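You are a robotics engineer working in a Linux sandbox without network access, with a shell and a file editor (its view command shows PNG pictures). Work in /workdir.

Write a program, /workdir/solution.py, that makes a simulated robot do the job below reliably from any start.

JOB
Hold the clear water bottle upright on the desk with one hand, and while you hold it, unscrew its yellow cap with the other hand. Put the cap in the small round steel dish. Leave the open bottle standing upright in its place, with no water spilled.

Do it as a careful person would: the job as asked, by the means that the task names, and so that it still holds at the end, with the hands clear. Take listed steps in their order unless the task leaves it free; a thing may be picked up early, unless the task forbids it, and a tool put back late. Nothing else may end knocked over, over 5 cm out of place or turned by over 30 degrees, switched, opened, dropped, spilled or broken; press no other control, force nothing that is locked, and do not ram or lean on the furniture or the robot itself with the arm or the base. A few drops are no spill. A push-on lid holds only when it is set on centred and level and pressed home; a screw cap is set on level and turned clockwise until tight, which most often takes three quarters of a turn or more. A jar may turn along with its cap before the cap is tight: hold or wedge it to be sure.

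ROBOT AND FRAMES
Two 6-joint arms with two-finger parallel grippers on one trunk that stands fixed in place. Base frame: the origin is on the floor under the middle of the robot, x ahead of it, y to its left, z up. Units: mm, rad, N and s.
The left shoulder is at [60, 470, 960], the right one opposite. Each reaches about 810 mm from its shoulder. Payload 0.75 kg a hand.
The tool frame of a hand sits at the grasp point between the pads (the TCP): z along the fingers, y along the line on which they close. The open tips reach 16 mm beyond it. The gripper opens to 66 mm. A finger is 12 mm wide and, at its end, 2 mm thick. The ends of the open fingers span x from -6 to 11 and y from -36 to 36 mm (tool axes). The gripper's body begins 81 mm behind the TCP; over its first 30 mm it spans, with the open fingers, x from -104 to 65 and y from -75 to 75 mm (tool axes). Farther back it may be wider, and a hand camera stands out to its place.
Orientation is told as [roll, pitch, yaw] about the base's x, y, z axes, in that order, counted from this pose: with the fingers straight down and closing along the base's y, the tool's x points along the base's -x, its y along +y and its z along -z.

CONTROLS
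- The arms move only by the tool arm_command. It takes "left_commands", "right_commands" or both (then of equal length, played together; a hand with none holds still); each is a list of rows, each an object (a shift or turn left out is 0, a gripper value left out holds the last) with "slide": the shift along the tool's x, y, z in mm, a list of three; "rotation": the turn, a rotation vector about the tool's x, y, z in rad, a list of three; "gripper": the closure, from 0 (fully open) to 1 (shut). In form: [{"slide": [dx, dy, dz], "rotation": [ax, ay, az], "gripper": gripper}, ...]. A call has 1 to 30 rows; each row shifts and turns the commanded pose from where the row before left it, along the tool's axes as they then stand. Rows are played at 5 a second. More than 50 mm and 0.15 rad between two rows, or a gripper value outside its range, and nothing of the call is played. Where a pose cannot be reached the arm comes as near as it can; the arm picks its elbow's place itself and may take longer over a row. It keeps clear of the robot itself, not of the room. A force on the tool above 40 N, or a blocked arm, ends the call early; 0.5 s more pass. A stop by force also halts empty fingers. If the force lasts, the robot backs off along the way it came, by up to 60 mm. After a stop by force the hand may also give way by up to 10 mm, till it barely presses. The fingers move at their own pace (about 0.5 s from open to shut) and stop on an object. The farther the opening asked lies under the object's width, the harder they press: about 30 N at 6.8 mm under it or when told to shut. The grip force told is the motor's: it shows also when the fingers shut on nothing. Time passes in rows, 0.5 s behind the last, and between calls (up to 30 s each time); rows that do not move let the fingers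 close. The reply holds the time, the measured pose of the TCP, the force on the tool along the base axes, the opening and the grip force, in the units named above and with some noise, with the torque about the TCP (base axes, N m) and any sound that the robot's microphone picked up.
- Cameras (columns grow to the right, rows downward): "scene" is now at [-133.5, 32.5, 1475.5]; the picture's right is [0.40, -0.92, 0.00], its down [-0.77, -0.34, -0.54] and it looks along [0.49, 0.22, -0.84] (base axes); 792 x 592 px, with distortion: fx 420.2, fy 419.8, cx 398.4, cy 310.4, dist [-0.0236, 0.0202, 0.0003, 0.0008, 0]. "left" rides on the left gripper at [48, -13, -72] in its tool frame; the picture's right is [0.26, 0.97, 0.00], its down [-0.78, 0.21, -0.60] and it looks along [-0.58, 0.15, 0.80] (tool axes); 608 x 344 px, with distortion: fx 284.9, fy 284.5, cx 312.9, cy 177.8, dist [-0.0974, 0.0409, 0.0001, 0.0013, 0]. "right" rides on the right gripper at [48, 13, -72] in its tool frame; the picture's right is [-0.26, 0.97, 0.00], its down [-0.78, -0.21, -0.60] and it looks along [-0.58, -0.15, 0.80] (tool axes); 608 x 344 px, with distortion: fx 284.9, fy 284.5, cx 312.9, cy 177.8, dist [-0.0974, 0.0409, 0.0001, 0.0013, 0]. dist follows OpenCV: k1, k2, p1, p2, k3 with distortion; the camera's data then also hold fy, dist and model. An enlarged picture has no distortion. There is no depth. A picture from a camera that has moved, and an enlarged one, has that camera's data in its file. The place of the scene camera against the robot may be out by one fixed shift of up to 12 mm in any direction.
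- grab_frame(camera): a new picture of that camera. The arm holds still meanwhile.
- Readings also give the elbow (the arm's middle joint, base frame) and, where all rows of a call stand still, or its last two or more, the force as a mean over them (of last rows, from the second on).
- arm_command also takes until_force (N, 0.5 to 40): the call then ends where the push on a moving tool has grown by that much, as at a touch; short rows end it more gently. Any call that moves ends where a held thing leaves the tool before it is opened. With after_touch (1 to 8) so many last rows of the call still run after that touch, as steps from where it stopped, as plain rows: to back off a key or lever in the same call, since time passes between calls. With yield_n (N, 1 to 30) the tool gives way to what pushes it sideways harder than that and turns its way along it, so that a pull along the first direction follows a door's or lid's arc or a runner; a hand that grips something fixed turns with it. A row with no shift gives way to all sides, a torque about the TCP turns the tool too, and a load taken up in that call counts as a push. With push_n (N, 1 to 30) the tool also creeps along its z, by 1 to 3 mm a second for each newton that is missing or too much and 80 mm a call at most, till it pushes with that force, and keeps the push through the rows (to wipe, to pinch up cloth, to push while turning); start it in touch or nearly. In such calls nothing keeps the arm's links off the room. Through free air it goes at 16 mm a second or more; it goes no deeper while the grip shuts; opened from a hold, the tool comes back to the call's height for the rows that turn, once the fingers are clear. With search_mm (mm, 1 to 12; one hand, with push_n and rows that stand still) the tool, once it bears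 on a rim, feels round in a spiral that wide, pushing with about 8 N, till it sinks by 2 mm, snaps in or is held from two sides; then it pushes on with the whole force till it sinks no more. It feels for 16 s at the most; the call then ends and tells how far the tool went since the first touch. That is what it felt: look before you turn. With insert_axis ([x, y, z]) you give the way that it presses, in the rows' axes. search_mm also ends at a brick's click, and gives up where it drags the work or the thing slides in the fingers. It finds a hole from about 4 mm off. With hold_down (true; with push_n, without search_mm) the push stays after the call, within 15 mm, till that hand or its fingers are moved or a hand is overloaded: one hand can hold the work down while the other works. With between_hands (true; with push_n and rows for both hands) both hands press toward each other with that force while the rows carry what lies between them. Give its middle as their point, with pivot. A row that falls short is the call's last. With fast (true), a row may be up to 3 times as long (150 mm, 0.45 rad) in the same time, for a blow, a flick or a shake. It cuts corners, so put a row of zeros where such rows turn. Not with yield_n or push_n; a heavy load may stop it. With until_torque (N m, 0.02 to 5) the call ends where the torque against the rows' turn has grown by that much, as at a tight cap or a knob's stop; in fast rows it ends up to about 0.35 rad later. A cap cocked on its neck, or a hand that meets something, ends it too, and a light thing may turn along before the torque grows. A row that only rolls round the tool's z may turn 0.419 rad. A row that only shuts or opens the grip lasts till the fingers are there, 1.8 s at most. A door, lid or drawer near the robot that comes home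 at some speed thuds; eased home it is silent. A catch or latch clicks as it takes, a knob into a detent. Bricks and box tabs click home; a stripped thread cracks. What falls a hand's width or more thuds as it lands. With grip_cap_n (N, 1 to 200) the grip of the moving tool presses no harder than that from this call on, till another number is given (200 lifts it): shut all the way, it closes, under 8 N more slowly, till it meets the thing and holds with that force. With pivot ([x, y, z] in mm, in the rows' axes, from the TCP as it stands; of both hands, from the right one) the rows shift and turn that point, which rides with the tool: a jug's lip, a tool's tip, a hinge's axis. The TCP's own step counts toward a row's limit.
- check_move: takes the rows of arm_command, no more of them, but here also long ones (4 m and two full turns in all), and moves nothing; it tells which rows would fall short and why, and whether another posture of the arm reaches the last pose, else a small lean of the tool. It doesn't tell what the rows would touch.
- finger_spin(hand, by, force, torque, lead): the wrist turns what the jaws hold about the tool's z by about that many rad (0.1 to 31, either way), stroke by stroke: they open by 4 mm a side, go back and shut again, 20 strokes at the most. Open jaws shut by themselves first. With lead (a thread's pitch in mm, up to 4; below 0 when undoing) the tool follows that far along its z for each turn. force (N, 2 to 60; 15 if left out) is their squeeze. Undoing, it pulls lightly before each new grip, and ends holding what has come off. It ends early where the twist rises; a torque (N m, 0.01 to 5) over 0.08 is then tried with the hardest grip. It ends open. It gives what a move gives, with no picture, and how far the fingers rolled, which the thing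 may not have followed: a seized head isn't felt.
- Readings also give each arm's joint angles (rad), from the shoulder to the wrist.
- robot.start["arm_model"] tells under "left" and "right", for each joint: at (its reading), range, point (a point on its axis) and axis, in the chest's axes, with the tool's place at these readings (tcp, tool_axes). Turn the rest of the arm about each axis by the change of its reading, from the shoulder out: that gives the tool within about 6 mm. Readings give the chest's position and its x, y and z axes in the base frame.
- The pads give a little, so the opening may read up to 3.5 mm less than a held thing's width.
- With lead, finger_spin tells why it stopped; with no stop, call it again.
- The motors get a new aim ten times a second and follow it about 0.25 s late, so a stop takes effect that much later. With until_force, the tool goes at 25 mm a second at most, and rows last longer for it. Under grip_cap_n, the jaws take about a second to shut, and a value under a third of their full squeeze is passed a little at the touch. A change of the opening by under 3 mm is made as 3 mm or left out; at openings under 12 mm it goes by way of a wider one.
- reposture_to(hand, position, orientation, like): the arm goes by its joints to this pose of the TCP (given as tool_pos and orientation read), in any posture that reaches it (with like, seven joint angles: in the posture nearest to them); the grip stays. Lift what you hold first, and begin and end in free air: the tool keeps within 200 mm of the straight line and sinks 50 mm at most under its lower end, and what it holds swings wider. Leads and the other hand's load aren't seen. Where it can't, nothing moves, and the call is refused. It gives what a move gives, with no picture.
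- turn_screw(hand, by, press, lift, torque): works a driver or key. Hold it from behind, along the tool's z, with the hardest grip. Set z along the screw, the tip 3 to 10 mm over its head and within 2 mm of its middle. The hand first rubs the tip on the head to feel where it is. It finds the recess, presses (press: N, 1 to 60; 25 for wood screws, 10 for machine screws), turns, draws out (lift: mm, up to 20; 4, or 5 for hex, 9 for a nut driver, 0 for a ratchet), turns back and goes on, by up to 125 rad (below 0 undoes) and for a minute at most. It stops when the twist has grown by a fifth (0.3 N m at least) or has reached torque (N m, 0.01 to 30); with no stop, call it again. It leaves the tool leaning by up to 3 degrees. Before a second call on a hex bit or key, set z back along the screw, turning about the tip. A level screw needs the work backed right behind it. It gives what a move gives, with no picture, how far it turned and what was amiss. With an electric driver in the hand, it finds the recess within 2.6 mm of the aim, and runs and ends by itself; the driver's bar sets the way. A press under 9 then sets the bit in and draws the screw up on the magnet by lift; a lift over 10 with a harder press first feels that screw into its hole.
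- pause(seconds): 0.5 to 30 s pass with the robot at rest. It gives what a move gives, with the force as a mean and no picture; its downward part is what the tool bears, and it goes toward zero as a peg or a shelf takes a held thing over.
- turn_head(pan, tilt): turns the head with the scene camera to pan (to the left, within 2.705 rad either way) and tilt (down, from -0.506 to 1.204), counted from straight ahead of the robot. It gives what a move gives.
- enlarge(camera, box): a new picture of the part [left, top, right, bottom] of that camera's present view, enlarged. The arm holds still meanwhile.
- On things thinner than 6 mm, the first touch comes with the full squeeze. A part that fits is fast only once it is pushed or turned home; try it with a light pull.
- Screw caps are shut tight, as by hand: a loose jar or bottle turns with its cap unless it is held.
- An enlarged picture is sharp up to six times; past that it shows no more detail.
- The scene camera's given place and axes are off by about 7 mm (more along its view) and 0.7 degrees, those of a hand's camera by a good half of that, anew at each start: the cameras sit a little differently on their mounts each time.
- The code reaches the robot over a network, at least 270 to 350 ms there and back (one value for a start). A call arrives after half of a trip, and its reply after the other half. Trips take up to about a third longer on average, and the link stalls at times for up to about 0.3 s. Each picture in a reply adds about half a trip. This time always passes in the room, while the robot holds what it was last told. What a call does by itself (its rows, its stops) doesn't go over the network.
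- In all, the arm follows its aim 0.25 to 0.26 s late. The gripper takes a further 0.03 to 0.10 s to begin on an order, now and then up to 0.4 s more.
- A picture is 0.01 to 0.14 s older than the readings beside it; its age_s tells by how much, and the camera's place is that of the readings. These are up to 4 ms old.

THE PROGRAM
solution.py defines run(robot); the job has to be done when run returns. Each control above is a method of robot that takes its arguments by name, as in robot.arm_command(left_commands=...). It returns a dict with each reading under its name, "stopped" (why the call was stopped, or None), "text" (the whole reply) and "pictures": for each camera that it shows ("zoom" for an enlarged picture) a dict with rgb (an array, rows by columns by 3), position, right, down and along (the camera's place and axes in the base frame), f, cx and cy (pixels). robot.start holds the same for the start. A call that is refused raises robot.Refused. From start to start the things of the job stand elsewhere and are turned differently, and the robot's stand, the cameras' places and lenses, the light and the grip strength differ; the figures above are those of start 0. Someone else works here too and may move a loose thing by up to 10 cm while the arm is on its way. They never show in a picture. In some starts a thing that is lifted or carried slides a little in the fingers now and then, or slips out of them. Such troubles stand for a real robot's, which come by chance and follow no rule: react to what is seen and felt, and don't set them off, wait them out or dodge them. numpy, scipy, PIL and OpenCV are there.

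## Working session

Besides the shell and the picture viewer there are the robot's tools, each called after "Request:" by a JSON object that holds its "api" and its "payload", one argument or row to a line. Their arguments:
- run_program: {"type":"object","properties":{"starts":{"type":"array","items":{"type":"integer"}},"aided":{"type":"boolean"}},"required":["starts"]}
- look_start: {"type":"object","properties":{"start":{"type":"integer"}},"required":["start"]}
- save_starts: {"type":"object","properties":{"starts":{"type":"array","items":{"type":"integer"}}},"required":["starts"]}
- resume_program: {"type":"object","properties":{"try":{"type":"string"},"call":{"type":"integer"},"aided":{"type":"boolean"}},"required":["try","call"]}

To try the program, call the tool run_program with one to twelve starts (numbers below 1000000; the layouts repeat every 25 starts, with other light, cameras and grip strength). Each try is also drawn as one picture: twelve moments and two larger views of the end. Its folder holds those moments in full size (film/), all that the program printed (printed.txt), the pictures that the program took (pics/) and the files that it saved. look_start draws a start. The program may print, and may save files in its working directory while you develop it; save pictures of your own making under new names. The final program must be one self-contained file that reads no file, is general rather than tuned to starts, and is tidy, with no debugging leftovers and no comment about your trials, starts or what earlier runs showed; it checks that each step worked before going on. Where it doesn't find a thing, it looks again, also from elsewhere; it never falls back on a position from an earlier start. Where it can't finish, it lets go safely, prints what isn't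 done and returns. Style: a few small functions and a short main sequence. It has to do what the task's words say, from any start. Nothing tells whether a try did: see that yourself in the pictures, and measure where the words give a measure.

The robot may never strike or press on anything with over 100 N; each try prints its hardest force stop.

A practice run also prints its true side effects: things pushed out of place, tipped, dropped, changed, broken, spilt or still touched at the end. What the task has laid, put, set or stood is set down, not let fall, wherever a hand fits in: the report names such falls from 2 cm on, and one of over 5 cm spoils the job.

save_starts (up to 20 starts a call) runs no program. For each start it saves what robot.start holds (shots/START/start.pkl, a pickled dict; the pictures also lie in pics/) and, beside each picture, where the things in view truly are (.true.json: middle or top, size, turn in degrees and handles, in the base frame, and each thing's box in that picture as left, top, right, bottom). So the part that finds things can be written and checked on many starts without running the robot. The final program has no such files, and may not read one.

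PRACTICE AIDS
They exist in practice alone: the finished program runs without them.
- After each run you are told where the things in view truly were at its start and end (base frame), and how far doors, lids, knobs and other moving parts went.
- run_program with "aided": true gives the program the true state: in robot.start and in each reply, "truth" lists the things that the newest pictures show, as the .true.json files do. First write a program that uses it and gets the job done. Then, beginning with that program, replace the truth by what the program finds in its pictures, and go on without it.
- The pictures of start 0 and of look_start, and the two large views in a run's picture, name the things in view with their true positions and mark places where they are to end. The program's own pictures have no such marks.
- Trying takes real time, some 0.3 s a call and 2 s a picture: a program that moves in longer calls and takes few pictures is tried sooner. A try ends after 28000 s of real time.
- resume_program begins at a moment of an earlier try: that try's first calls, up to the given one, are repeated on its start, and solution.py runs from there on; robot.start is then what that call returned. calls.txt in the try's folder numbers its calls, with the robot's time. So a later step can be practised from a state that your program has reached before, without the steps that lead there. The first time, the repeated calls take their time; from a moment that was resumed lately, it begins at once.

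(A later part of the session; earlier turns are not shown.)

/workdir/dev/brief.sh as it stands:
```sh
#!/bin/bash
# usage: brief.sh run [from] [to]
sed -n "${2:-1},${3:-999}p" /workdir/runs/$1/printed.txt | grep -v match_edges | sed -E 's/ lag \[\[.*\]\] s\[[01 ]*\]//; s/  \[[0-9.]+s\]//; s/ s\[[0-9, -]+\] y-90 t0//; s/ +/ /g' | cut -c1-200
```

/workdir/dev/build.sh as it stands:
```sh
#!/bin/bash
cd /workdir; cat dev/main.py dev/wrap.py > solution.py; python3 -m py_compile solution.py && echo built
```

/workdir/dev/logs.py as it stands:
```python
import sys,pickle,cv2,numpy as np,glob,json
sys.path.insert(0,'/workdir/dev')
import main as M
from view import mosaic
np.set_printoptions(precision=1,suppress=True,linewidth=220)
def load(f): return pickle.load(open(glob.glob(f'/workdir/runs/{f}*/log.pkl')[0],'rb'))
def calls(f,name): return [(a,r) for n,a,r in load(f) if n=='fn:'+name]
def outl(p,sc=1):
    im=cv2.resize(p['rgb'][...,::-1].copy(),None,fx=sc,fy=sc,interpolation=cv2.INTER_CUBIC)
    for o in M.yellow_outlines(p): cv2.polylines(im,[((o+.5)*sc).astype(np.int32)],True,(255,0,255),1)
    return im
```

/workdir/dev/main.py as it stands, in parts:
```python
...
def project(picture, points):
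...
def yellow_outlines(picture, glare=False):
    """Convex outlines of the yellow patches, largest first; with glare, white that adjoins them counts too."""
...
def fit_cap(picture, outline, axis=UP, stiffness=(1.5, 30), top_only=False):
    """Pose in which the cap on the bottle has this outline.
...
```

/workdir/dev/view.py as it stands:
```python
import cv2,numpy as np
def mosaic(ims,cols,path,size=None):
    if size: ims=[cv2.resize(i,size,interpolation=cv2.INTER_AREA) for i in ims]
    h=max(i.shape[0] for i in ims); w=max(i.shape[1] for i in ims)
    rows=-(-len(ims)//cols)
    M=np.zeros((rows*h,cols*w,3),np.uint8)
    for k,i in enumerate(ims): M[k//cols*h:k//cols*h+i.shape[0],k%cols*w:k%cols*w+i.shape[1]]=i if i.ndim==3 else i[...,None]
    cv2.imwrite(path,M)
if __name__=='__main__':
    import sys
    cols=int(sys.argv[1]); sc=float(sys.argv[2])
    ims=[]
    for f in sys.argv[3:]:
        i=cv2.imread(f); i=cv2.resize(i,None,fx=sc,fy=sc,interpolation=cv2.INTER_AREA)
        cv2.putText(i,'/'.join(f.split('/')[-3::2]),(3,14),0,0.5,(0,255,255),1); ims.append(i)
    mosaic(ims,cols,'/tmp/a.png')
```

View /tmp/a.png

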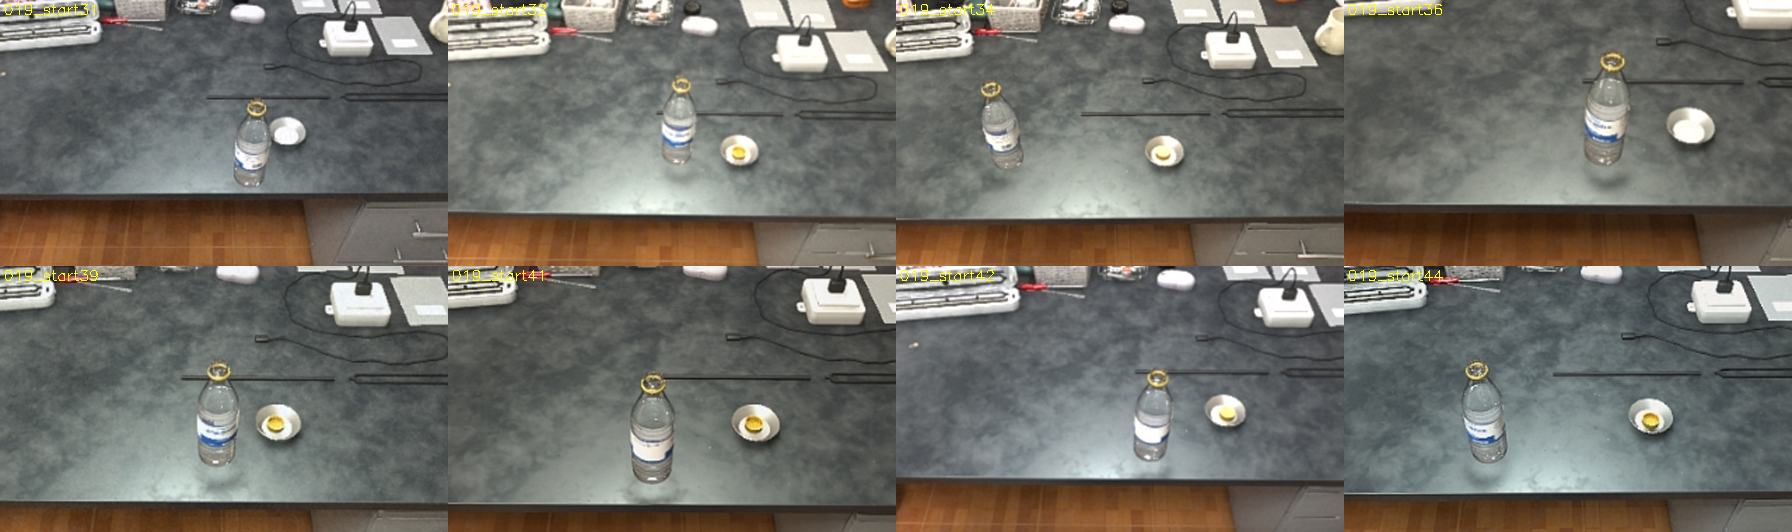

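```bash
cd /workdir && ls runs/019_start36/film | tail -3; dev/brief.sh 019_start34 | grep -A16 FORCED | cut -c1-170;  dev/py dev/view.py 2 1 $(ls runs/019_start36/pics/*scene.png | sed -n 4p) $(ls runs/019_start36/pics/*scene.png | sed -n 5p)
```

```text
09_259s.png
10_313s.png
11_334s.png
FORCED DROP at [ 475.6 245.4 1033.8] d 45
#67 !! arm_command stopped=None ['heard: thud']
#67 left grip (42,) {} -> w=42.2 F=0.0 at [ 475.4 245.6 1033.9]
#68 left grip (0,) {} -> w=0.0 F=20.8 at [ 475.3 245.7 1035.5]
#69 t=116 l move [ 474.4 376.5 1060. ] rot(z=51,t=3) err [-0.7 -1.1 2.4] F[20.4, -5.3, 5.1] Tz 0.02 w0.0
#70 right grip (66.0,) {} -> w=66.0 F=0.1 at [481.6 207.9 893.3]
#71 t=120 r move [481.6 207.9 951. ] rot(z=58,t=78) err [ 0.3 -0.3 -13.5] F[2.6, 9.0, -8.0] Tz 0.06 w66.0
#72 t=121 r move [481.6 207.9 951. ] rot(z=58,t=78) err [ -0.8 -0.8 -10.6] F[4.4, 7.6, -7.6] Tz -0.01 w66.0
#73 !! arm_command stopped=stopped in row 3 (right hand): the force on the tool passed its limit at 40 N (the readings are from after the stop); the commanded pose is now
#74 t=124 r move [481.6 207.9 951. ] rot(z=58,t=78) err [-0.2 1.8 20.9] F[8.8, 19.5, -5.7] Tz 0.0 w66.0
#75 t=126 r move [481.6 207.9 951. ] rot(z=58,t=78) err [-1.5 -0. 5.7] F[9.4, 17.2, 1.3] Tz -0.05 w66.0
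#76 !! arm_command stopped=stopped in row 3 (right hand): the force on the tool passed its limit at 40 N (the readings are from after the stop); the commanded pose is now
#77 t=131 r move [433.5 133. 994.7] rot(z=58,t=78) err [1.8 2.2 2.3] F[13.9, 20.2, -3.7] Tz 0.02 w66.0
#78 t=133 r move [ 435.3 135.2 1090. ] rot(z=58,t=78) err [ 0.3 -0.4 4.3] F[-0.1, -0.1, -8.6] Tz 0.0 w66.0
#79 t=136 r swing [ 290. -400. 1130.] rot(z=17,t=0) err [ 5.2 2.6 -5.5] F[11.9, 4.6, 8.0] Tz 0.07 w66.0
#81 PIC scene w[474, 197, 856] y173 t0 l[463, 287, 756] y148 t0
 spot_ring -> [461.8 195.7 950. ]
```

View /tmp/a.png

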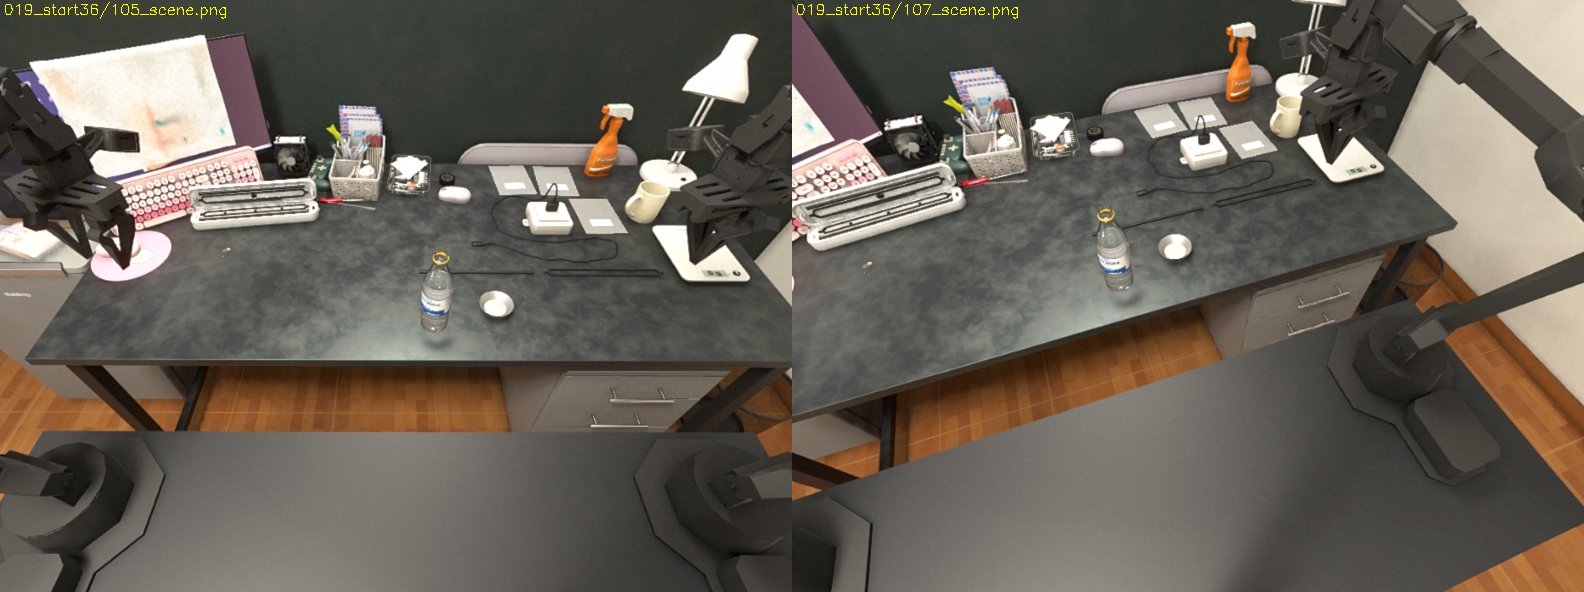

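```bash
cd /workdir && cp dev/main.py dev/main_v16.py && dev/build.sh
```

```text
built
```

Request:
{"api": "run_program", "payload": {
  "starts": [202,209,213,220,222,205,210,221,223,224,204,218],
  "aided": true
}}

```text
start 202: the program ran to its end; ended at 195 s after 106 calls; force stops 0; side effects: none; picture: runs/020_start202/film.png
truly, at the start (base frame, mm): water bottle middle [419.0, 162.0, 856.0], turned 106.0 degrees; lid middle [419.0, 162.0, 960.0], turned 106.0 degrees; steel screw dish middle [530.0, -130.0, 760.0], turned -90.0 degrees
truly, at the end (base frame, mm): water bottle middle [417.0, 164.0, 856.0], turned 107.0 degrees
truly, parts that move: new sealing strip length turns from 0 (shut) to 50 (open) degrees: -0 at the start, -0 to -0 on the way, -0 at the end; new sealing strip length turns from 0 (shut) to 50 (open) degrees: -0 at the start, -0 to -0 on the way, -0 at the end; new sealing strip length turns from 0 (shut) to 50 (open) degrees: 0 at the start, 0 to 0 on the way, 0 at the end; new sealing strip length turns from 0 (shut) to 50 (open) degrees: 0 at the start, 0 to 0 on the way, 0 at the end; new sealing strip length turns from 0 (shut) to 50 (open) degrees: -0 at the start, -0 to -0 on the way, -0 at the end; new sealing strip length turns from 0 (shut) to 50 (open) degrees: -0 at the start, -0 to -0 on the way, -0 at the end; new sealing strip length turns from 0 (shut) to 50 (open) degrees: -0 at the start, -0 to -0 on the way, -0 at the end
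================================================================================================================================================================================================================================================================================================================================================================================================================================================================================================================================================================================================================================================================================================================================================================================================================================================================================================================================================================================================================================================================================================================================================================================================================================================================================================================================================================================================================================================================================================================================================================================================================================================================================================================================================================================================================================================================================================================================================================================================================================================================================================================================================================================================================================================================================================================================================================================================================================================================================================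===================================================================================================

start 209: the program ran to its end; ended at 198 s after 109 calls; force stops 0; side effects: none; picture: runs/020_start209/film.png
truly, at the start (base frame, mm): water bottle middle [474.0, 197.0, 856.0], turned 173.0 degrees; lid middle [474.0, 197.0, 960.0], turned 173.0 degrees; new foam gasket middle [602.0, -430.0, 753.0], turned -90.0 degrees; new sealing strip length middle [600.0, -226.0, 753.0], turned to -0.0 degrees (shut 0.0, open 50.0); steel screw dish middle [480.0, -130.0, 760.0], turned -90.0 degrees
truly, at the end (base frame, mm): water bottle middle [472.0, 191.0, 857.0], turned -180.0 degrees
truly, parts that move: new sealing strip length turns from 0 (shut) to 50 (open) degrees: -0 at the start, -0 to -0 on the way, -0 at the end; new sealing strip length turns from 0 (shut) to 50 (open) degrees: -0 at the start, -0 to -0 on the way, -0 at the end; new sealing strip length turns from 0 (shut) to 50 (open) degrees: -0 at the start, -0 to -0 on the way, -0 at the end; new sealing strip length turns from 0 (shut) to 50 (open) degrees: 0 at the start, 0 to 0 on the way, 0 at the end; new sealing strip length turns from 0 (shut) to 50 (open) degrees: 0 at the start, 0 to 0 on the way, 0 at the end; new sealing strip length turns from 0 (shut) to 50 (open) degrees: -0 at the start, -0 to -0 on the way, -0 at the end; new sealing strip length turns from 0 (shut) to 50 (open) degrees: -0 at the start, -0 to -0 on the way, -0 at the end; rubber sealing strip length turns from 0 (shut) to 50 (open) degrees: -0 at the start, -0 to -0 on the way, -0 at the end
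================================================================================================================================================================================================================================================================================================================================================================================================================================================================================================================================================================================================================================================================================================================================================================================================================================================================================================================================================================================================================================================================================================================================================================================================================================================================================================================================================================================================================================================================================================================================================================================================================================================================================================================================================================================================================================================================================================================================================================================================================================================================================================================================================================================================================================================================================================================================================================================================================================================================================================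===================================================================================================

start 213: the program ran to its end; ended at 191 s after 101 calls; force stops 0; side effects: none; picture: runs/020_start213/film.png
truly, at the start (base frame, mm): water bottle middle [372.0, 138.0, 856.0], turned -162.0 degrees; lid middle [372.0, 138.0, 960.0], turned -162.0 degrees; new foam gasket middle [602.0, -480.0, 753.0], turned -90.0 degrees; new sealing strip length middle [600.0, -276.0, 753.0], turned to -0.0 degrees (shut 0.0, open 50.0); steel screw dish middle [480.0, -180.0, 760.0], turned -90.0 degrees; new sealing strip length middle [600.0, -234.0, 753.0], turned to -0.0 degrees (shut 0.0, open 50.0); new sealing strip length middle [600.0, -192.0, 753.0], turned to 0.0 degrees (shut 0.0, open 50.0)
truly, at the end (base frame, mm): water bottle middle [371.0, 139.0, 856.0], turned -160.0 degrees
truly, parts that move: new sealing strip length turns from 0 (shut) to 50 (open) degrees: -0 at the start, -0 to -0 on the way, -0 at the end; new sealing strip length turns from 0 (shut) to 50 (open) degrees: -0 at the start, -0 to -0 on the way, -0 at the end; new sealing strip length turns from 0 (shut) to 50 (open) degrees: 0 at the start, 0 to 0 on the way, 0 at the end; new sealing strip length turns from 0 (shut) to 50 (open) degrees: -0 at the start, -0 to -0 on the way, -0 at the end; new sealing strip length turns from 0 (shut) to 50 (open) degrees: -0 at the start, -0 to -0 on the way, -0 at the end; new sealing strip length turns from 0 (shut) to 50 (open) degrees: 0 at the start, 0 to 0 on the way, 0 at the end; new sealing strip length turns from 0 (shut) to 50 (open) degrees: -0 at the start, -0 to -0 on the way, -0 at the end
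================================================================================================================================================================================================================================================================================================================================================================================================================================================================================================================================================================================================================================================================================================================================================================================================================================================================================================================================================================================================================================================================================================================================================================================================================================================================================================================================================================================================================================================================================================================================================================================================================================================================================================================================================================================================================================================================================================================================================================================================================================================================================================================================================================================================================================================================================================================================================================================================================================================================================================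===================================================================================================

start 220: the program ran to its end; ended at 215 s after 116 calls; force stops 0; side effects: none; picture: runs/020_start220/film.png
truly, at the start (base frame, mm): water bottle middle [492.0, 143.0, 856.0], turned -18.0 degrees; lid middle [492.0, 143.0, 960.0], turned -18.0 degrees; steel screw dish middle [530.0, -130.0, 760.0], turned -90.0 degrees
truly, at the end (base frame, mm): water bottle middle [493.0, 143.0, 856.0], turned -18.0 degrees
truly, parts that move: new sealing strip length turns from 0 (shut) to 50 (open) degrees: 0 at the start, 0 to 0 on the way, 0 at the end; new sealing strip length turns from 0 (shut) to 50 (open) degrees: -0 at the start, -0 to -0 on the way, -0 at the end; new sealing strip length turns from 0 (shut) to 50 (open) degrees: -0 at the start, -0 to -0 on the way, -0 at the end; new sealing strip length turns from 0 (shut) to 50 (open) degrees: 0 at the start, 0 to 0 on the way, 0 at the end; new sealing strip length turns from 0 (shut) to 50 (open) degrees: -0 at the start, -0 to -0 on the way, -0 at the end; new sealing strip length turns from 0 (shut) to 50 (open) degrees: -0 at the start, -0 to -0 on the way, -0 at the end; right release button slides from 0 (shut) to 3 (open) mm: -0 at the start, -0 to -0 on the way, -0 at the end
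================================================================================================================================================================================================================================================================================================================================================================================================================================================================================================================================================================================================================================================================================================================================================================================================================================================================================================================================================================================================================================================================================================================================================================================================================================================================================================================================================================================================================================================================================================================================================================================================================================================================================================================================================================================================================================================================================================================================================================================================================================================================================================================================================================================================================================================================================================================================================================================================================================================================================================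===================================================================================================

start 222: the program ran to its end; ended at 204 s after 109 calls; force stops 0; side effects: none; picture: runs/020_start222/film.png
truly, at the start (base frame, mm): water bottle middle [561.0, 76.0, 856.0], turned 22.0 degrees; lid middle [561.0, 76.0, 960.0], turned 22.0 degrees; steel screw dish middle [480.0, -180.0, 760.0], turned -90.0 degrees; new sealing strip length middle [600.0, -66.0, 753.0], turned to -0.0 degrees (shut 0.0, open 50.0)
truly, at the end (base frame, mm): water bottle middle [560.0, 76.0, 856.0], turned 26.0 degrees
truly, parts that move: new sealing strip length turns from 0 (shut) to 50 (open) degrees: -0 at the start, -0 to -0 on the way, -0 at the end; new sealing strip length turns from 0 (shut) to 50 (open) degrees: 0 at the start, 0 to 0 on the way, 0 at the end; new sealing strip length turns from 0 (shut) to 50 (open) degrees: -0 at the start, -0 to -0 on the way, -0 at the end; new sealing strip length turns from 0 (shut) to 50 (open) degrees: -0 at the start, -0 to -0 on the way, -0 at the end; new sealing strip length turns from 0 (shut) to 50 (open) degrees: 0 at the start, 0 to 0 on the way, 0 at the end; new sealing strip length turns from 0 (shut) to 50 (open) degrees: -0 at the start, -0 to -0 on the way, -0 at the end; new sealing strip length turns from 0 (shut) to 50 (open) degrees: -0 at the start, -0 to -0 on the way, -0 at the end; rubber sealing strip length turns from 0 (shut) to 50 (open) degrees: -0 at the start, -0 to -0 on the way, -0 at the end
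================================================================================================================================================================================================================================================================================================================================================================================================================================================================================================================================================================================================================================================================================================================================================================================================================================================================================================================================================================================================================================================================================================================================================================================================================================================================================================================================================================================================================================================================================================================================================================================================================================================================================================================================================================================================================================================================================================================================================================================================================================================================================================================================================================================================================================================================================================================================================================================================================================================================================================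===================================================================================================

start 205: the program ran to its end; ended at 429 s after 274 calls; force stops 0; side effects: none; picture: runs/020_start205/film.png
truly, at the start (base frame, mm): water bottle middle [429.0, 93.0, 856.0], turned 100.0 degrees; lid middle [429.0, 93.0, 960.0], turned 100.0 degrees; steel screw dish middle [480.0, -130.0, 760.0], turned -90.0 degrees; new sealing strip length middle [600.0, 26.0, 753.0], turned to -0.0 degrees (shut 0.0, open 50.0); new sealing strip length middle [600.0, -16.0, 753.0], turned to -0.0 degrees (shut 0.0, open 50.0); new sealing strip length middle [600.0, -58.0, 753.0], turned to 0.0 degrees (shut 0.0, open 50.0); new sealing strip middle [600.0, -100.0, 754.0], turned -90.0 degrees
truly, at the end (base frame, mm): water bottle middle [433.0, 91.0, 856.0], turned 100.0 degrees
truly, parts that move: new sealing strip length turns from 0 (shut) to 50 (open) degrees: -0 at the start, -0 to -0 on the way, -0 at the end; new sealing strip length turns from 0 (shut) to 50 (open) degrees: -0 at the start, -0 to -0 on the way, -0 at the end; new sealing strip length turns from 0 (shut) to 50 (open) degrees: 0 at the start, 0 to 0 on the way, 0 at the end; new sealing strip length turns from 0 (shut) to 50 (open) degrees: 0 at the start, 0 to 0 on the way, 0 at the end; new sealing strip length turns from 0 (shut) to 50 (open) degrees: -0 at the start, -0 to -0 on the way, -0 at the end; new sealing strip length turns from 0 (shut) to 50 (open) degrees: -0 at the start, -0 to -0 on the way, -0 at the end
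================================================================================================================================================================================================================================================================================================================================================================================================================================================================================================================================================================================================================================================================================================================================================================================================================================================================================================================================================================================================================================================================================================================================================================================================================================================================================================================================================================================================================================================================================================================================================================================================================================================================================================================================================================================================================================================================================================================================================================================================================================================================================================================================================================================================================================================================================================================================================================================================================================================================================================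===================================================================================================

start 210: the program ran to its end; ended at 160 s after 91 calls; force stops 0; side effects: none; picture: runs/020_start210/film.png
truly, at the start (base frame, mm): water bottle middle [467.0, 70.0, 856.0], turned 1.0 degrees; lid middle [467.0, 70.0, 960.0], turned 1.0 degrees; steel screw dish middle [480.0, -130.0, 760.0], turned -90.0 degrees; new sealing strip length middle [600.0, -58.0, 753.0], turned to 0.0 degrees (shut 0.0, open 50.0); new sealing strip length middle [600.0, -16.0, 753.0], turned to -0.0 degrees (shut 0.0, open 50.0); new sealing strip middle [600.0, -100.0, 754.0], turned -90.0 degrees
truly, at the end (base frame, mm): water bottle middle [470.0, 70.0, 856.0], turned 2.0 degrees
truly, parts that move: new sealing strip length turns from 0 (shut) to 50 (open) degrees: 0 at the start, 0 to 0 on the way, 0 at the end; new sealing strip length turns from 0 (shut) to 50 (open) degrees: -0 at the start, -0 to -0 on the way, -0 at the end; new sealing strip length turns from 0 (shut) to 50 (open) degrees: -0 at the start, -0 to -0 on the way, -0 at the end; new sealing strip length turns from 0 (shut) to 50 (open) degrees: 0 at the start, 0 to 0 on the way, 0 at the end; new sealing strip length turns from 0 (shut) to 50 (open) degrees: -0 at the start, -0 to -0 on the way, -0 at the end; new sealing strip length turns from 0 (shut) to 50 (open) degrees: -0 at the start, -0 to -0 on the way, -0 at the end
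================================================================================================================================================================================================================================================================================================================================================================================================================================================================================================================================================================================================================================================================================================================================================================================================================================================================================================================================================================================================================================================================================================================================================================================================================================================================================================================================================================================================================================================================================================================================================================================================================================================================================================================================================================================================================================================================================================================================================================================================================================================================================================================================================================================================================================================================================================================================================================================================================================================================================================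===================================================================================================

start 221: the program ran to its end; ended at 170 s after 97 calls; force stops 0; side effects: none; picture: runs/020_start221/film.png
truly, at the start (base frame, mm): water bottle middle [519.0, 34.0, 856.0], turned 2.0 degrees; lid middle [519.0, 34.0, 960.0], turned 2.0 degrees; steel screw dish middle [480.0, -180.0, 760.0], turned -90.0 degrees; new sealing strip length middle [600.0, -108.0, 753.0], turned to 0.0 degrees (shut 0.0, open 50.0); new sealing strip length middle [600.0, -66.0, 753.0], turned to -0.0 degrees (shut 0.0, open 50.0)
truly, at the end (base frame, mm): water bottle middle [519.0, 33.0, 856.0], turned 3.0 degrees
truly, parts that move: new sealing strip length turns from 0 (shut) to 50 (open) degrees: 0 at the start, 0 to 0 on the way, 0 at the end; new sealing strip length turns from 0 (shut) to 50 (open) degrees: -0 at the start, -0 to -0 on the way, -0 at the end; new sealing strip length turns from 0 (shut) to 50 (open) degrees: -0 at the start, -0 to -0 on the way, -0 at the end; new sealing strip length turns from 0 (shut) to 50 (open) degrees: 0 at the start, 0 to 0 on the way, 0 at the end; new sealing strip length turns from 0 (shut) to 50 (open) degrees: -0 at the start, -0 to -0 on the way, -0 at the end; rubber sealing strip length turns from 0 (shut) to 50 (open) degrees: -0 at the start, -0 to -0 on the way, -0 at the end; new sealing strip length turns from 0 (shut) to 50 (open) degrees: -0 at the start, -0 to -0 on the way, -0 at the end; grey mouse left button slides from 0 (shut) to 1 (open) mm: -0 at the start, -0 to -0 on the way, -0 at the end
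================================================================================================================================================================================================================================================================================================================================================================================================================================================================================================================================================================================================================================================================================================================================================================================================================================================================================================================================================================================================================================================================================================================================================================================================================================================================================================================================================================================================================================================================================================================================================================================================================================================================================================================================================================================================================================================================================================================================================================================================================================================================================================================================================================================================================================================================================================================================================================================================================================================================================================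===================================================================================================

start 223: the program ran to its end; ended at 170 s after 99 calls; force stops 0; side effects: none; picture: runs/020_start223/film.png
truly, at the start (base frame, mm): water bottle middle [398.0, 115.0, 856.0], turned -52.0 degrees; lid middle [398.0, 115.0, 960.0], turned -52.0 degrees; steel screw dish middle [480.0, -130.0, 760.0], turned -90.0 degrees; new sealing strip length middle [600.0, -16.0, 753.0], turned to -0.0 degrees (shut 0.0, open 50.0); new sealing strip length middle [600.0, -58.0, 753.0], turned to 0.0 degrees (shut 0.0, open 50.0); new sealing strip length middle [600.0, 26.0, 753.0], turned to -0.0 degrees (shut 0.0, open 50.0); new sealing strip middle [600.0, -100.0, 754.0], turned -90.0 degrees
truly, at the end (base frame, mm): water bottle middle [398.0, 114.0, 856.0], turned -52.0 degrees
truly, parts that move: new sealing strip length turns from 0 (shut) to 50 (open) degrees: -0 at the start, -0 to -0 on the way, -0 at the end; new sealing strip length turns from 0 (shut) to 50 (open) degrees: 0 at the start, 0 to 0 on the way, 0 at the end; new sealing strip length turns from 0 (shut) to 50 (open) degrees: -0 at the start, -0 to -0 on the way, -0 at the end; new sealing strip length turns from 0 (shut) to 50 (open) degrees: 0 at the start, 0 to 0 on the way, 0 at the end; new sealing strip length turns from 0 (shut) to 50 (open) degrees: -0 at the start, -0 to -0 on the way, -0 at the end; new sealing strip length turns from 0 (shut) to 50 (open) degrees: -0 at the start, -0 to -0 on the way, -0 at the end
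================================================================================================================================================================================================================================================================================================================================================================================================================================================================================================================================================================================================================================================================================================================================================================================================================================================================================================================================================================================================================================================================================================================================================================================================================================================================================================================================================================================================================================================================================================================================================================================================================================================================================================================================================================================================================================================================================================================================================================================================================================================================================================================================================================================================================================================================================================================================================================================================================================================================================================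===================================================================================================

start 224: the program ran to its end; ended at 151 s after 82 calls; force stops 0; side effects: none; picture: runs/020_start224/film.png
truly, at the start (base frame, mm): water bottle middle [456.0, 63.0, 856.0], turned 43.0 degrees; lid middle [456.0, 63.0, 960.0], turned 43.0 degrees; steel screw dish middle [480.0, -130.0, 760.0], turned -90.0 degrees; new sealing strip length middle [600.0, -58.0, 753.0], turned to 0.0 degrees (shut 0.0, open 50.0); new sealing strip middle [600.0, -100.0, 754.0], turned -90.0 degrees; new sealing strip length middle [600.0, -16.0, 753.0], turned to -0.0 degrees (shut 0.0, open 50.0); new sealing strip length middle [600.0, 26.0, 753.0], turned to -0.0 degrees (shut 0.0, open 50.0)
truly, at the end (base frame, mm): water bottle middle [454.0, 64.0, 856.0], turned 47.0 degrees
truly, parts that move: new sealing strip length turns from 0 (shut) to 50 (open) degrees: 0 at the start, 0 to 0 on the way, 0 at the end; new sealing strip length turns from 0 (shut) to 50 (open) degrees: -0 at the start, -0 to -0 on the way, -0 at the end; new sealing strip length turns from 0 (shut) to 50 (open) degrees: -0 at the start, -0 to -0 on the way, -0 at the end; new sealing strip length turns from 0 (shut) to 50 (open) degrees: 0 at the start, 0 to 0 on the way, 0 at the end; new sealing strip length turns from 0 (shut) to 50 (open) degrees: -0 at the start, -0 to -0 on the way, -0 at the end; new sealing strip length turns from 0 (shut) to 50 (open) degrees: -0 at the start, -0 to -0 on the way, -0 at the end
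================================================================================================================================================================================================================================================================================================================================================================================================================================================================================================================================================================================================================================================================================================================================================================================================================================================================================================================================================================================================================================================================================================================================================================================================================================================================================================================================================================================================================================================================================================================================================================================================================================================================================================================================================================================================================================================================================================================================================================================================================================================================================================================================================================================================================================================================================================================================================================================================================================================================================================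===================================================================================================

start 204: the program ran to its end; ended at 157 s after 88 calls; force stops 0; side effects: none; picture: runs/020_start204/film.png
truly, at the start (base frame, mm): water bottle middle [375.0, -209.0, 856.0], turned 167.0 degrees; lid middle [375.0, -209.0, 960.0], turned 167.0 degrees
truly, at the end (base frame, mm): water bottle middle [375.0, -210.0, 856.0], turned 166.0 degrees
truly, parts that move: new sealing strip length turns from 0 (shut) to 50 (open) degrees: 0 at the start, 0 to 0 on the way, 0 at the end; new sealing strip length turns from 0 (shut) to 50 (open) degrees: -0 at the start, -0 to -0 on the way, -0 at the end; new sealing strip length turns from 0 (shut) to 50 (open) degrees: -0 at the start, -0 to -0 on the way, -0 at the end; new sealing strip length turns from 0 (shut) to 50 (open) degrees: 0 at the start, 0 to 0 on the way, 0 at the end; new sealing strip length turns from 0 (shut) to 50 (open) degrees: -0 at the start, -0 to -0 on the way, -0 at the end; new sealing strip length turns from 0 (shut) to 50 (open) degrees: -0 at the start, -0 to -0 on the way, -0 at the end; grey mouse left button slides from 0 (shut) to 1 (open) mm: -0 at the start, -0 to -0 on the way, -0 at the end
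================================================================================================================================================================================================================================================================================================================================================================================================================================================================================================================================================================================================================================================================================================================================================================================================================================================================================================================================================================================================================================================================================================================================================================================================================================================================================================================================================================================================================================================================================================================================================================================================================================================================================================================================================================================================================================================================================================================================================================================================================================================================================================================================================================================================================================================================================================================================================================================================================================================================================================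===================================================================================================

start 218: the program ran to its end; ended at 152 s after 85 calls; force stops 0; side effects: none; picture: runs/020_start218/film.png
truly, at the start (base frame, mm): water bottle middle [387.0, -72.0, 856.0], turned -176.0 degrees; lid middle [387.0, -72.0, 960.0], turned -176.0 degrees; steel screw dish middle [430.0, -180.0, 760.0], turned -90.0 degrees; new sealing strip length middle [550.0, -192.0, 753.0], turned to 0.0 degrees (shut 0.0, open 50.0); new sealing strip middle [550.0, -150.0, 754.0], turned -90.0 degrees; new sealing strip length middle [550.0, -234.0, 753.0], turned to -0.0 degrees (shut 0.0, open 50.0); new sealing strip length middle [550.0, -24.0, 753.0], turned to -0.0 degrees (shut 0.0, open 50.0); new sealing strip length middle [550.0, -108.0, 753.0], turned to 0.0 degrees (shut 0.0, open 50.0)
truly, at the end (base frame, mm): water bottle middle [385.0, -71.0, 856.0], turned -170.0 degrees
truly, parts that move: new sealing strip length turns from 0 (shut) to 50 (open) degrees: 0 at the start, 0 to 0 on the way, 0 at the end; new sealing strip length turns from 0 (shut) to 50 (open) degrees: -0 at the start, -0 to -0 on the way, -0 at the end; new sealing strip length turns from 0 (shut) to 50 (open) degrees: -0 at the start, -0 to -0 on the way, -0 at the end; new sealing strip length turns from 0 (shut) to 50 (open) degrees: 0 at the start, 0 to 0 on the way, 0 at the end; new sealing strip length turns from 0 (shut) to 50 (open) degrees: -0 at the start, -0 to -0 on the way, -0 at the end; new sealing strip length turns from 0 (shut) to 50 (open) degrees: -0 at the start, -0 to -0 on the way, -0 at the end; new sealing strip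 length turns from 0 (shut) to 50 (open) degrees: -0 at the start, -0 to -0 on the way, -0 at the end; grey mouse left button slides from 0 (shut) to 1 (open) mm: -0 at the start, -0 to -0 on the way, -0 at the end
=========================================================================================================================================================================================================================================================================================================================================================================================================================================================================================================================================================================================================================================================================================================================================================================================================================================================================================================================================================================================================================================================================================================================================================================================================================================================================================================================================================================================================================================================================================================================================================================================================================================================================================================================================================================================================================================================================================================================================================================================================================================================================================================================================================================================================================================================================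==========================================================================================================================================================================================================================================================================================================================
```

```bash
cd /workdir && dev/py dev/report.py 020 | cut -c1-330
```

```text
020_start202 bottle[419. 162.] maxmove 3 maxz 857 tilt 1 yaw 1 dishmove 0 cap-dish [1. 2. 0.] t0
      r52.8 l30.4 l30.4 com:T lay[450.8 -30. 756.9] r30.4 is_:T put:T
020_start204 bottle[ 375. -209.] maxmove 1 maxz 857 tilt 0 yaw 1 dishmove 0 cap-dish [3. 2. 0.] t0
      find_dish? find_dish? find_dish? l52.0 r30.4 r30.8 com:T is_:T put:T
020_start205 bottle[429.  93.] maxmove 5 maxz 857 tilt 2 yaw 1 dishmove 0 cap-dish [-7. -9.  0.] t0
      l52.7 find_cap? r30.3 find_cap? r30.4 find_cap? r30.6 find_cap? find_cap? find_cap? 
      Setback: the fingers can't be set around the cap. l52.4 find_cap? find_cap? find_cap? find_cap? 
      Setback: the fingers can't be set around the cap. l52.4 r30.4 find_cap? find_cap? r30.6 find_cap? r30.4 find_cap? find_cap? find_cap? r30.4 com:T is_:T put:T
020_start209 bottle[474. 197.] maxmove 6 maxz 857 tilt 2 yaw 7 dishmove 0 cap-dish [4. 2. 0.] t0
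      r43.7 l30.4 l30.6 com:T lay[401.8 0. 755.1] r30.4 is_:T put:T
020_start210 bottle[467.  70.] maxmove 3 maxz 857 tilt 0 yaw 1 dishmove 0 cap-dish [-5. -6.  0.] t0
      l51.5 find_cap? r30.5 r30.5 find_cap? r30.5 r30.5 com:T is_:T put:T
020_start213 bottle[372. 138.] maxmove 2 maxz 857 tilt 0 yaw 2 dishmove 1 cap-dish [0. 5. 0.] t0
      r52.8 l30.4 l30.2 com:T lay[397.3 -30. 759.9] r30.4 is_:T put:T
020_start218 bottle[387. -72.] maxmove 2 maxz 857 tilt 1 yaw 6 dishmove 0 cap-dish [-1. -1.  0.] t0
      l52.2 r30.6 r30.0 com:T find_dish? is_:F put:F is_:T loose([ 439.5 -178.7 758. ], True)
020_start220 bottle[492. 143.] maxmove 1 maxz 857 tilt 0 yaw 0 dishmove 4 cap-dish [0. 0. 0.] t0
      r52.8 l30.4 l30.4 l30.4 l30.4 com:T lay[435.6 -30. 758.4] r30.4 is_:T put:T
020_start221 bottle[519.  34.] maxmove 2 maxz 857 tilt 0 yaw 1 dishmove 0 cap-dish [-9. -5.  0.] t0
      l52.2 r30.3 r30.3 r30.7 r30.7 com:T is_:T put:T
020_start222 bottle[561.  76.] maxmove 1 maxz 857 tilt 1 yaw 4 dishmove 0 cap-dish [ 1. -1.  0.] t0
      r52.8 l30.4 l30.4 l30.4 l30.4 com:T lay[398.9 0. 760.1] r30.4 is_:T put:T
020_start223 bottle[398. 115.] maxmove 2 maxz 857 tilt 0 yaw 0 dishmove 0 cap-dish [-9. -7.  0.] t0
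      l51.9 r30.2 r30.4 r30.4 find_cap? find_cap? r30.2 com:T is_:T put:T
020_start224 bottle[456.  63.] maxmove 2 maxz 857 tilt 1 yaw 5 dishmove 0 cap-dish [-4. -4.  0.] t0
      l51.7 r30.3 r30.6 r30.6 r30.4 com:T is_:T put:T
```

View /tmp/a.png

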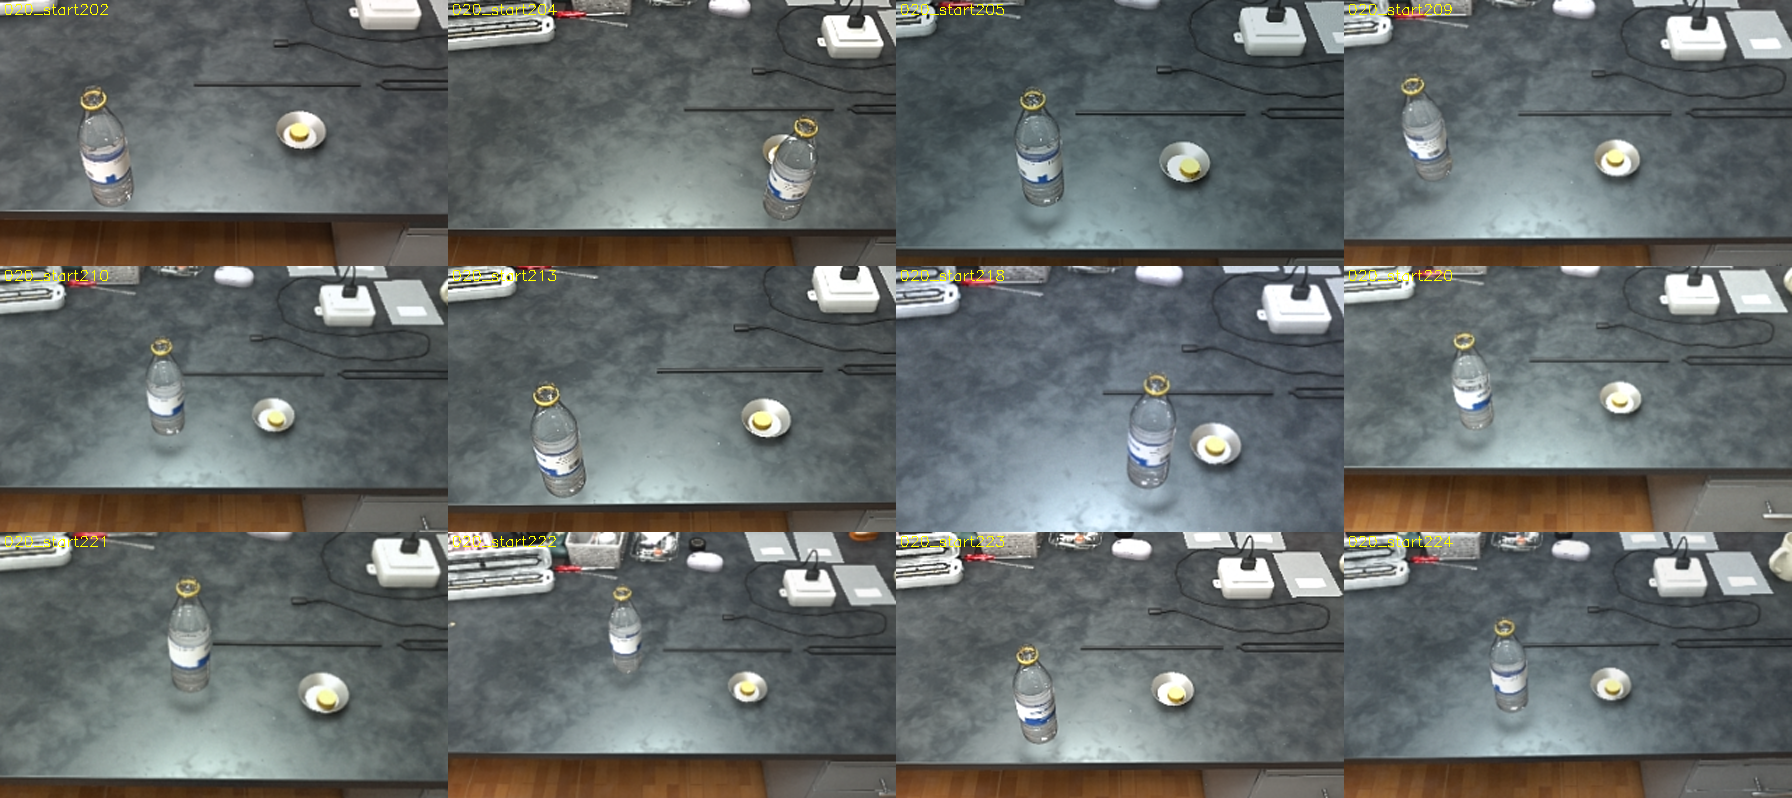

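```bash
cd /workdir && cat > /tmp/q.py <<'E'
from logs import *
ims=[]
for run in ('020_start205','020_start210','020_start223','019_start44','017_start10'):
    n=0
    for a,r in calls(run,'find_cap'):
        if r is None:
            p,near,k=a[0],a[1],a[-1]
            c=M.project(p,near).astype(int)
            im=p['rgb'][...,::-1].copy()
            fits=[]
            for g,col in ((False,(255,0,255)),(True,(0,255,0))):
                for o in M.yellow_outlines(p,glare=g)[:2]:
                    cv2.polylines(im,[o.astype(np.int32)],True,col,1)
                    f=M.fit_cap(p,o,**k); fits.append(f'{f.misfit:.2f} {f.place-near}')
            n+=1
            if n>6: continue
            print(len(ims),run,list(k),fits)
            im=im[max(c[1]-80,0):c[1]+130,max(c[0]-130,0):c[0]+130]
            im=cv2.resize(im,None,fx=1.5,fy=1.5,interpolation=cv2.INTER_CUBIC); cv2.putText(im,str(len(ims)),(3,14),0,.5,(0,255,255),1); ims.append(im)
mosaic(ims,5,'/tmp/a.png')
E
dev/py /tmp/q.py
```

```text
0 020_start205 [] ['1.05 [-3.2 -2.2  5.4]', '1.64 [-8.1 -2.   7.1]']
1 020_start205 ['axis', 'stiffness', 'top_only'] ['2.00 [-8.4  1.7  6.3]', '8.95 [ 1255.  -1097.3  -138.4]', '1.84 [-4.7  1.8  8.3]', '9.58 [ 1214.  -1072.5  -104.2]']
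2 020_start205 ['axis', 'stiffness', 'top_only'] ['1.52 [-6.2  2.5  5.1]', '2.87 [ -1.8  -0.5 -15.6]', '2.43 [-6.8  1.9  6. ]', '2.87 [ -1.8  -0.5 -15.6]']
3 020_start205 ['axis', 'stiffness', 'top_only'] ['2.28 [ 8.1 -0.1 -2.2]', '3.24 [ 29.3  -1.  -22.3]', '2.36 [ 8.1 -0.1 -2.2]', '3.24 [ 29.3  -1.  -22.3]']
4 020_start205 ['axis', 'stiffness', 'top_only'] ['1.15 [20.5  0.8 -3.2]', '3.33 [ 27.6   0.5 -21.7]', '1.15 [20.6  0.8 -3.2]', '3.33 [ 27.6   0.5 -21.7]']
5 020_start205 ['axis', 'stiffness', 'top_only'] ['1.04 [20.2  1.1 -4.3]', '2.93 [ 22.9   0.9 -21.9]', '1.79 [ 4.5 -7.1 -1.7]', '2.93 [ 22.9   0.9 -21.9]']
6 020_start210 [] ['1.31 [-2.  -0.5  6.5]', '1.41 [-5.7 -1.5  8.4]']
7 020_start210 ['axis', 'stiffness', 'top_only'] ['2.17 [-11.    1.6   6.6]', '7.97 [ 1578.5 -1445.7  -242.7]', '1.98 [-7.4  1.9  8.1]', '8.37 [ 1248.4 -1173.5  -153.4]']
8 020_start223 ['axis', 'stiffness', 'top_only'] ['1.07 [5.2 1.4 1.5]', '2.83 [  4.6   1.4 -18.5]', '1.16 [ 2.9 -0.2  2.6]', '2.83 [  4.6   1.4 -18.5]']
9 020_start223 ['axis', 'stiffness', 'top_only'] ['2.02 [ 3.1 -1.9  7.4]', '2.66 [  1.1   0.1 -16.2]', '2.06 [-18.7  -6.5  10.2]', '2.66 [  1.1   0.1 -16.2]']
10 019_start44 ['axis', 'stiffness', 'top_only'] ['1.18 [5.8 1.1 1. ]', '2.32 [  7.1   1.6 -16.8]', '1.18 [5.8 1.1 1. ]', '2.41 [  1.1  -1.1 -14.7]']
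11 019_start44 ['axis', 'stiffness', 'top_only'] ['1.05 [4.9 0.7 2.3]', '2.23 [  7.6   1.5 -15.3]', '1.13 [6.5 0.9 2.8]', '2.23 [  7.6   1.5 -15.3]']
12 017_start10 ['axis', 'stiffness', 'top_only'] ['1.90 [-6.6  0.6  6.8]', '1.55 [-5.3  1.   6.3]']
13 017_start10 ['axis', 'stiffness', 'top_only'] ['1.39 [-10.6   0.3   4.4]', '1.18 [-8.8  0.7  4.3]']
14 017_start10 ['axis', 'stiffness', 'top_only'] ['1.36 [-4.5  1.4  4.5]', '2.31 [  8.1   2.4 -17.2]', '1.08 [-4.5  1.4  4.5]', '2.31 [  8.1   2.4 -17.2]']
```

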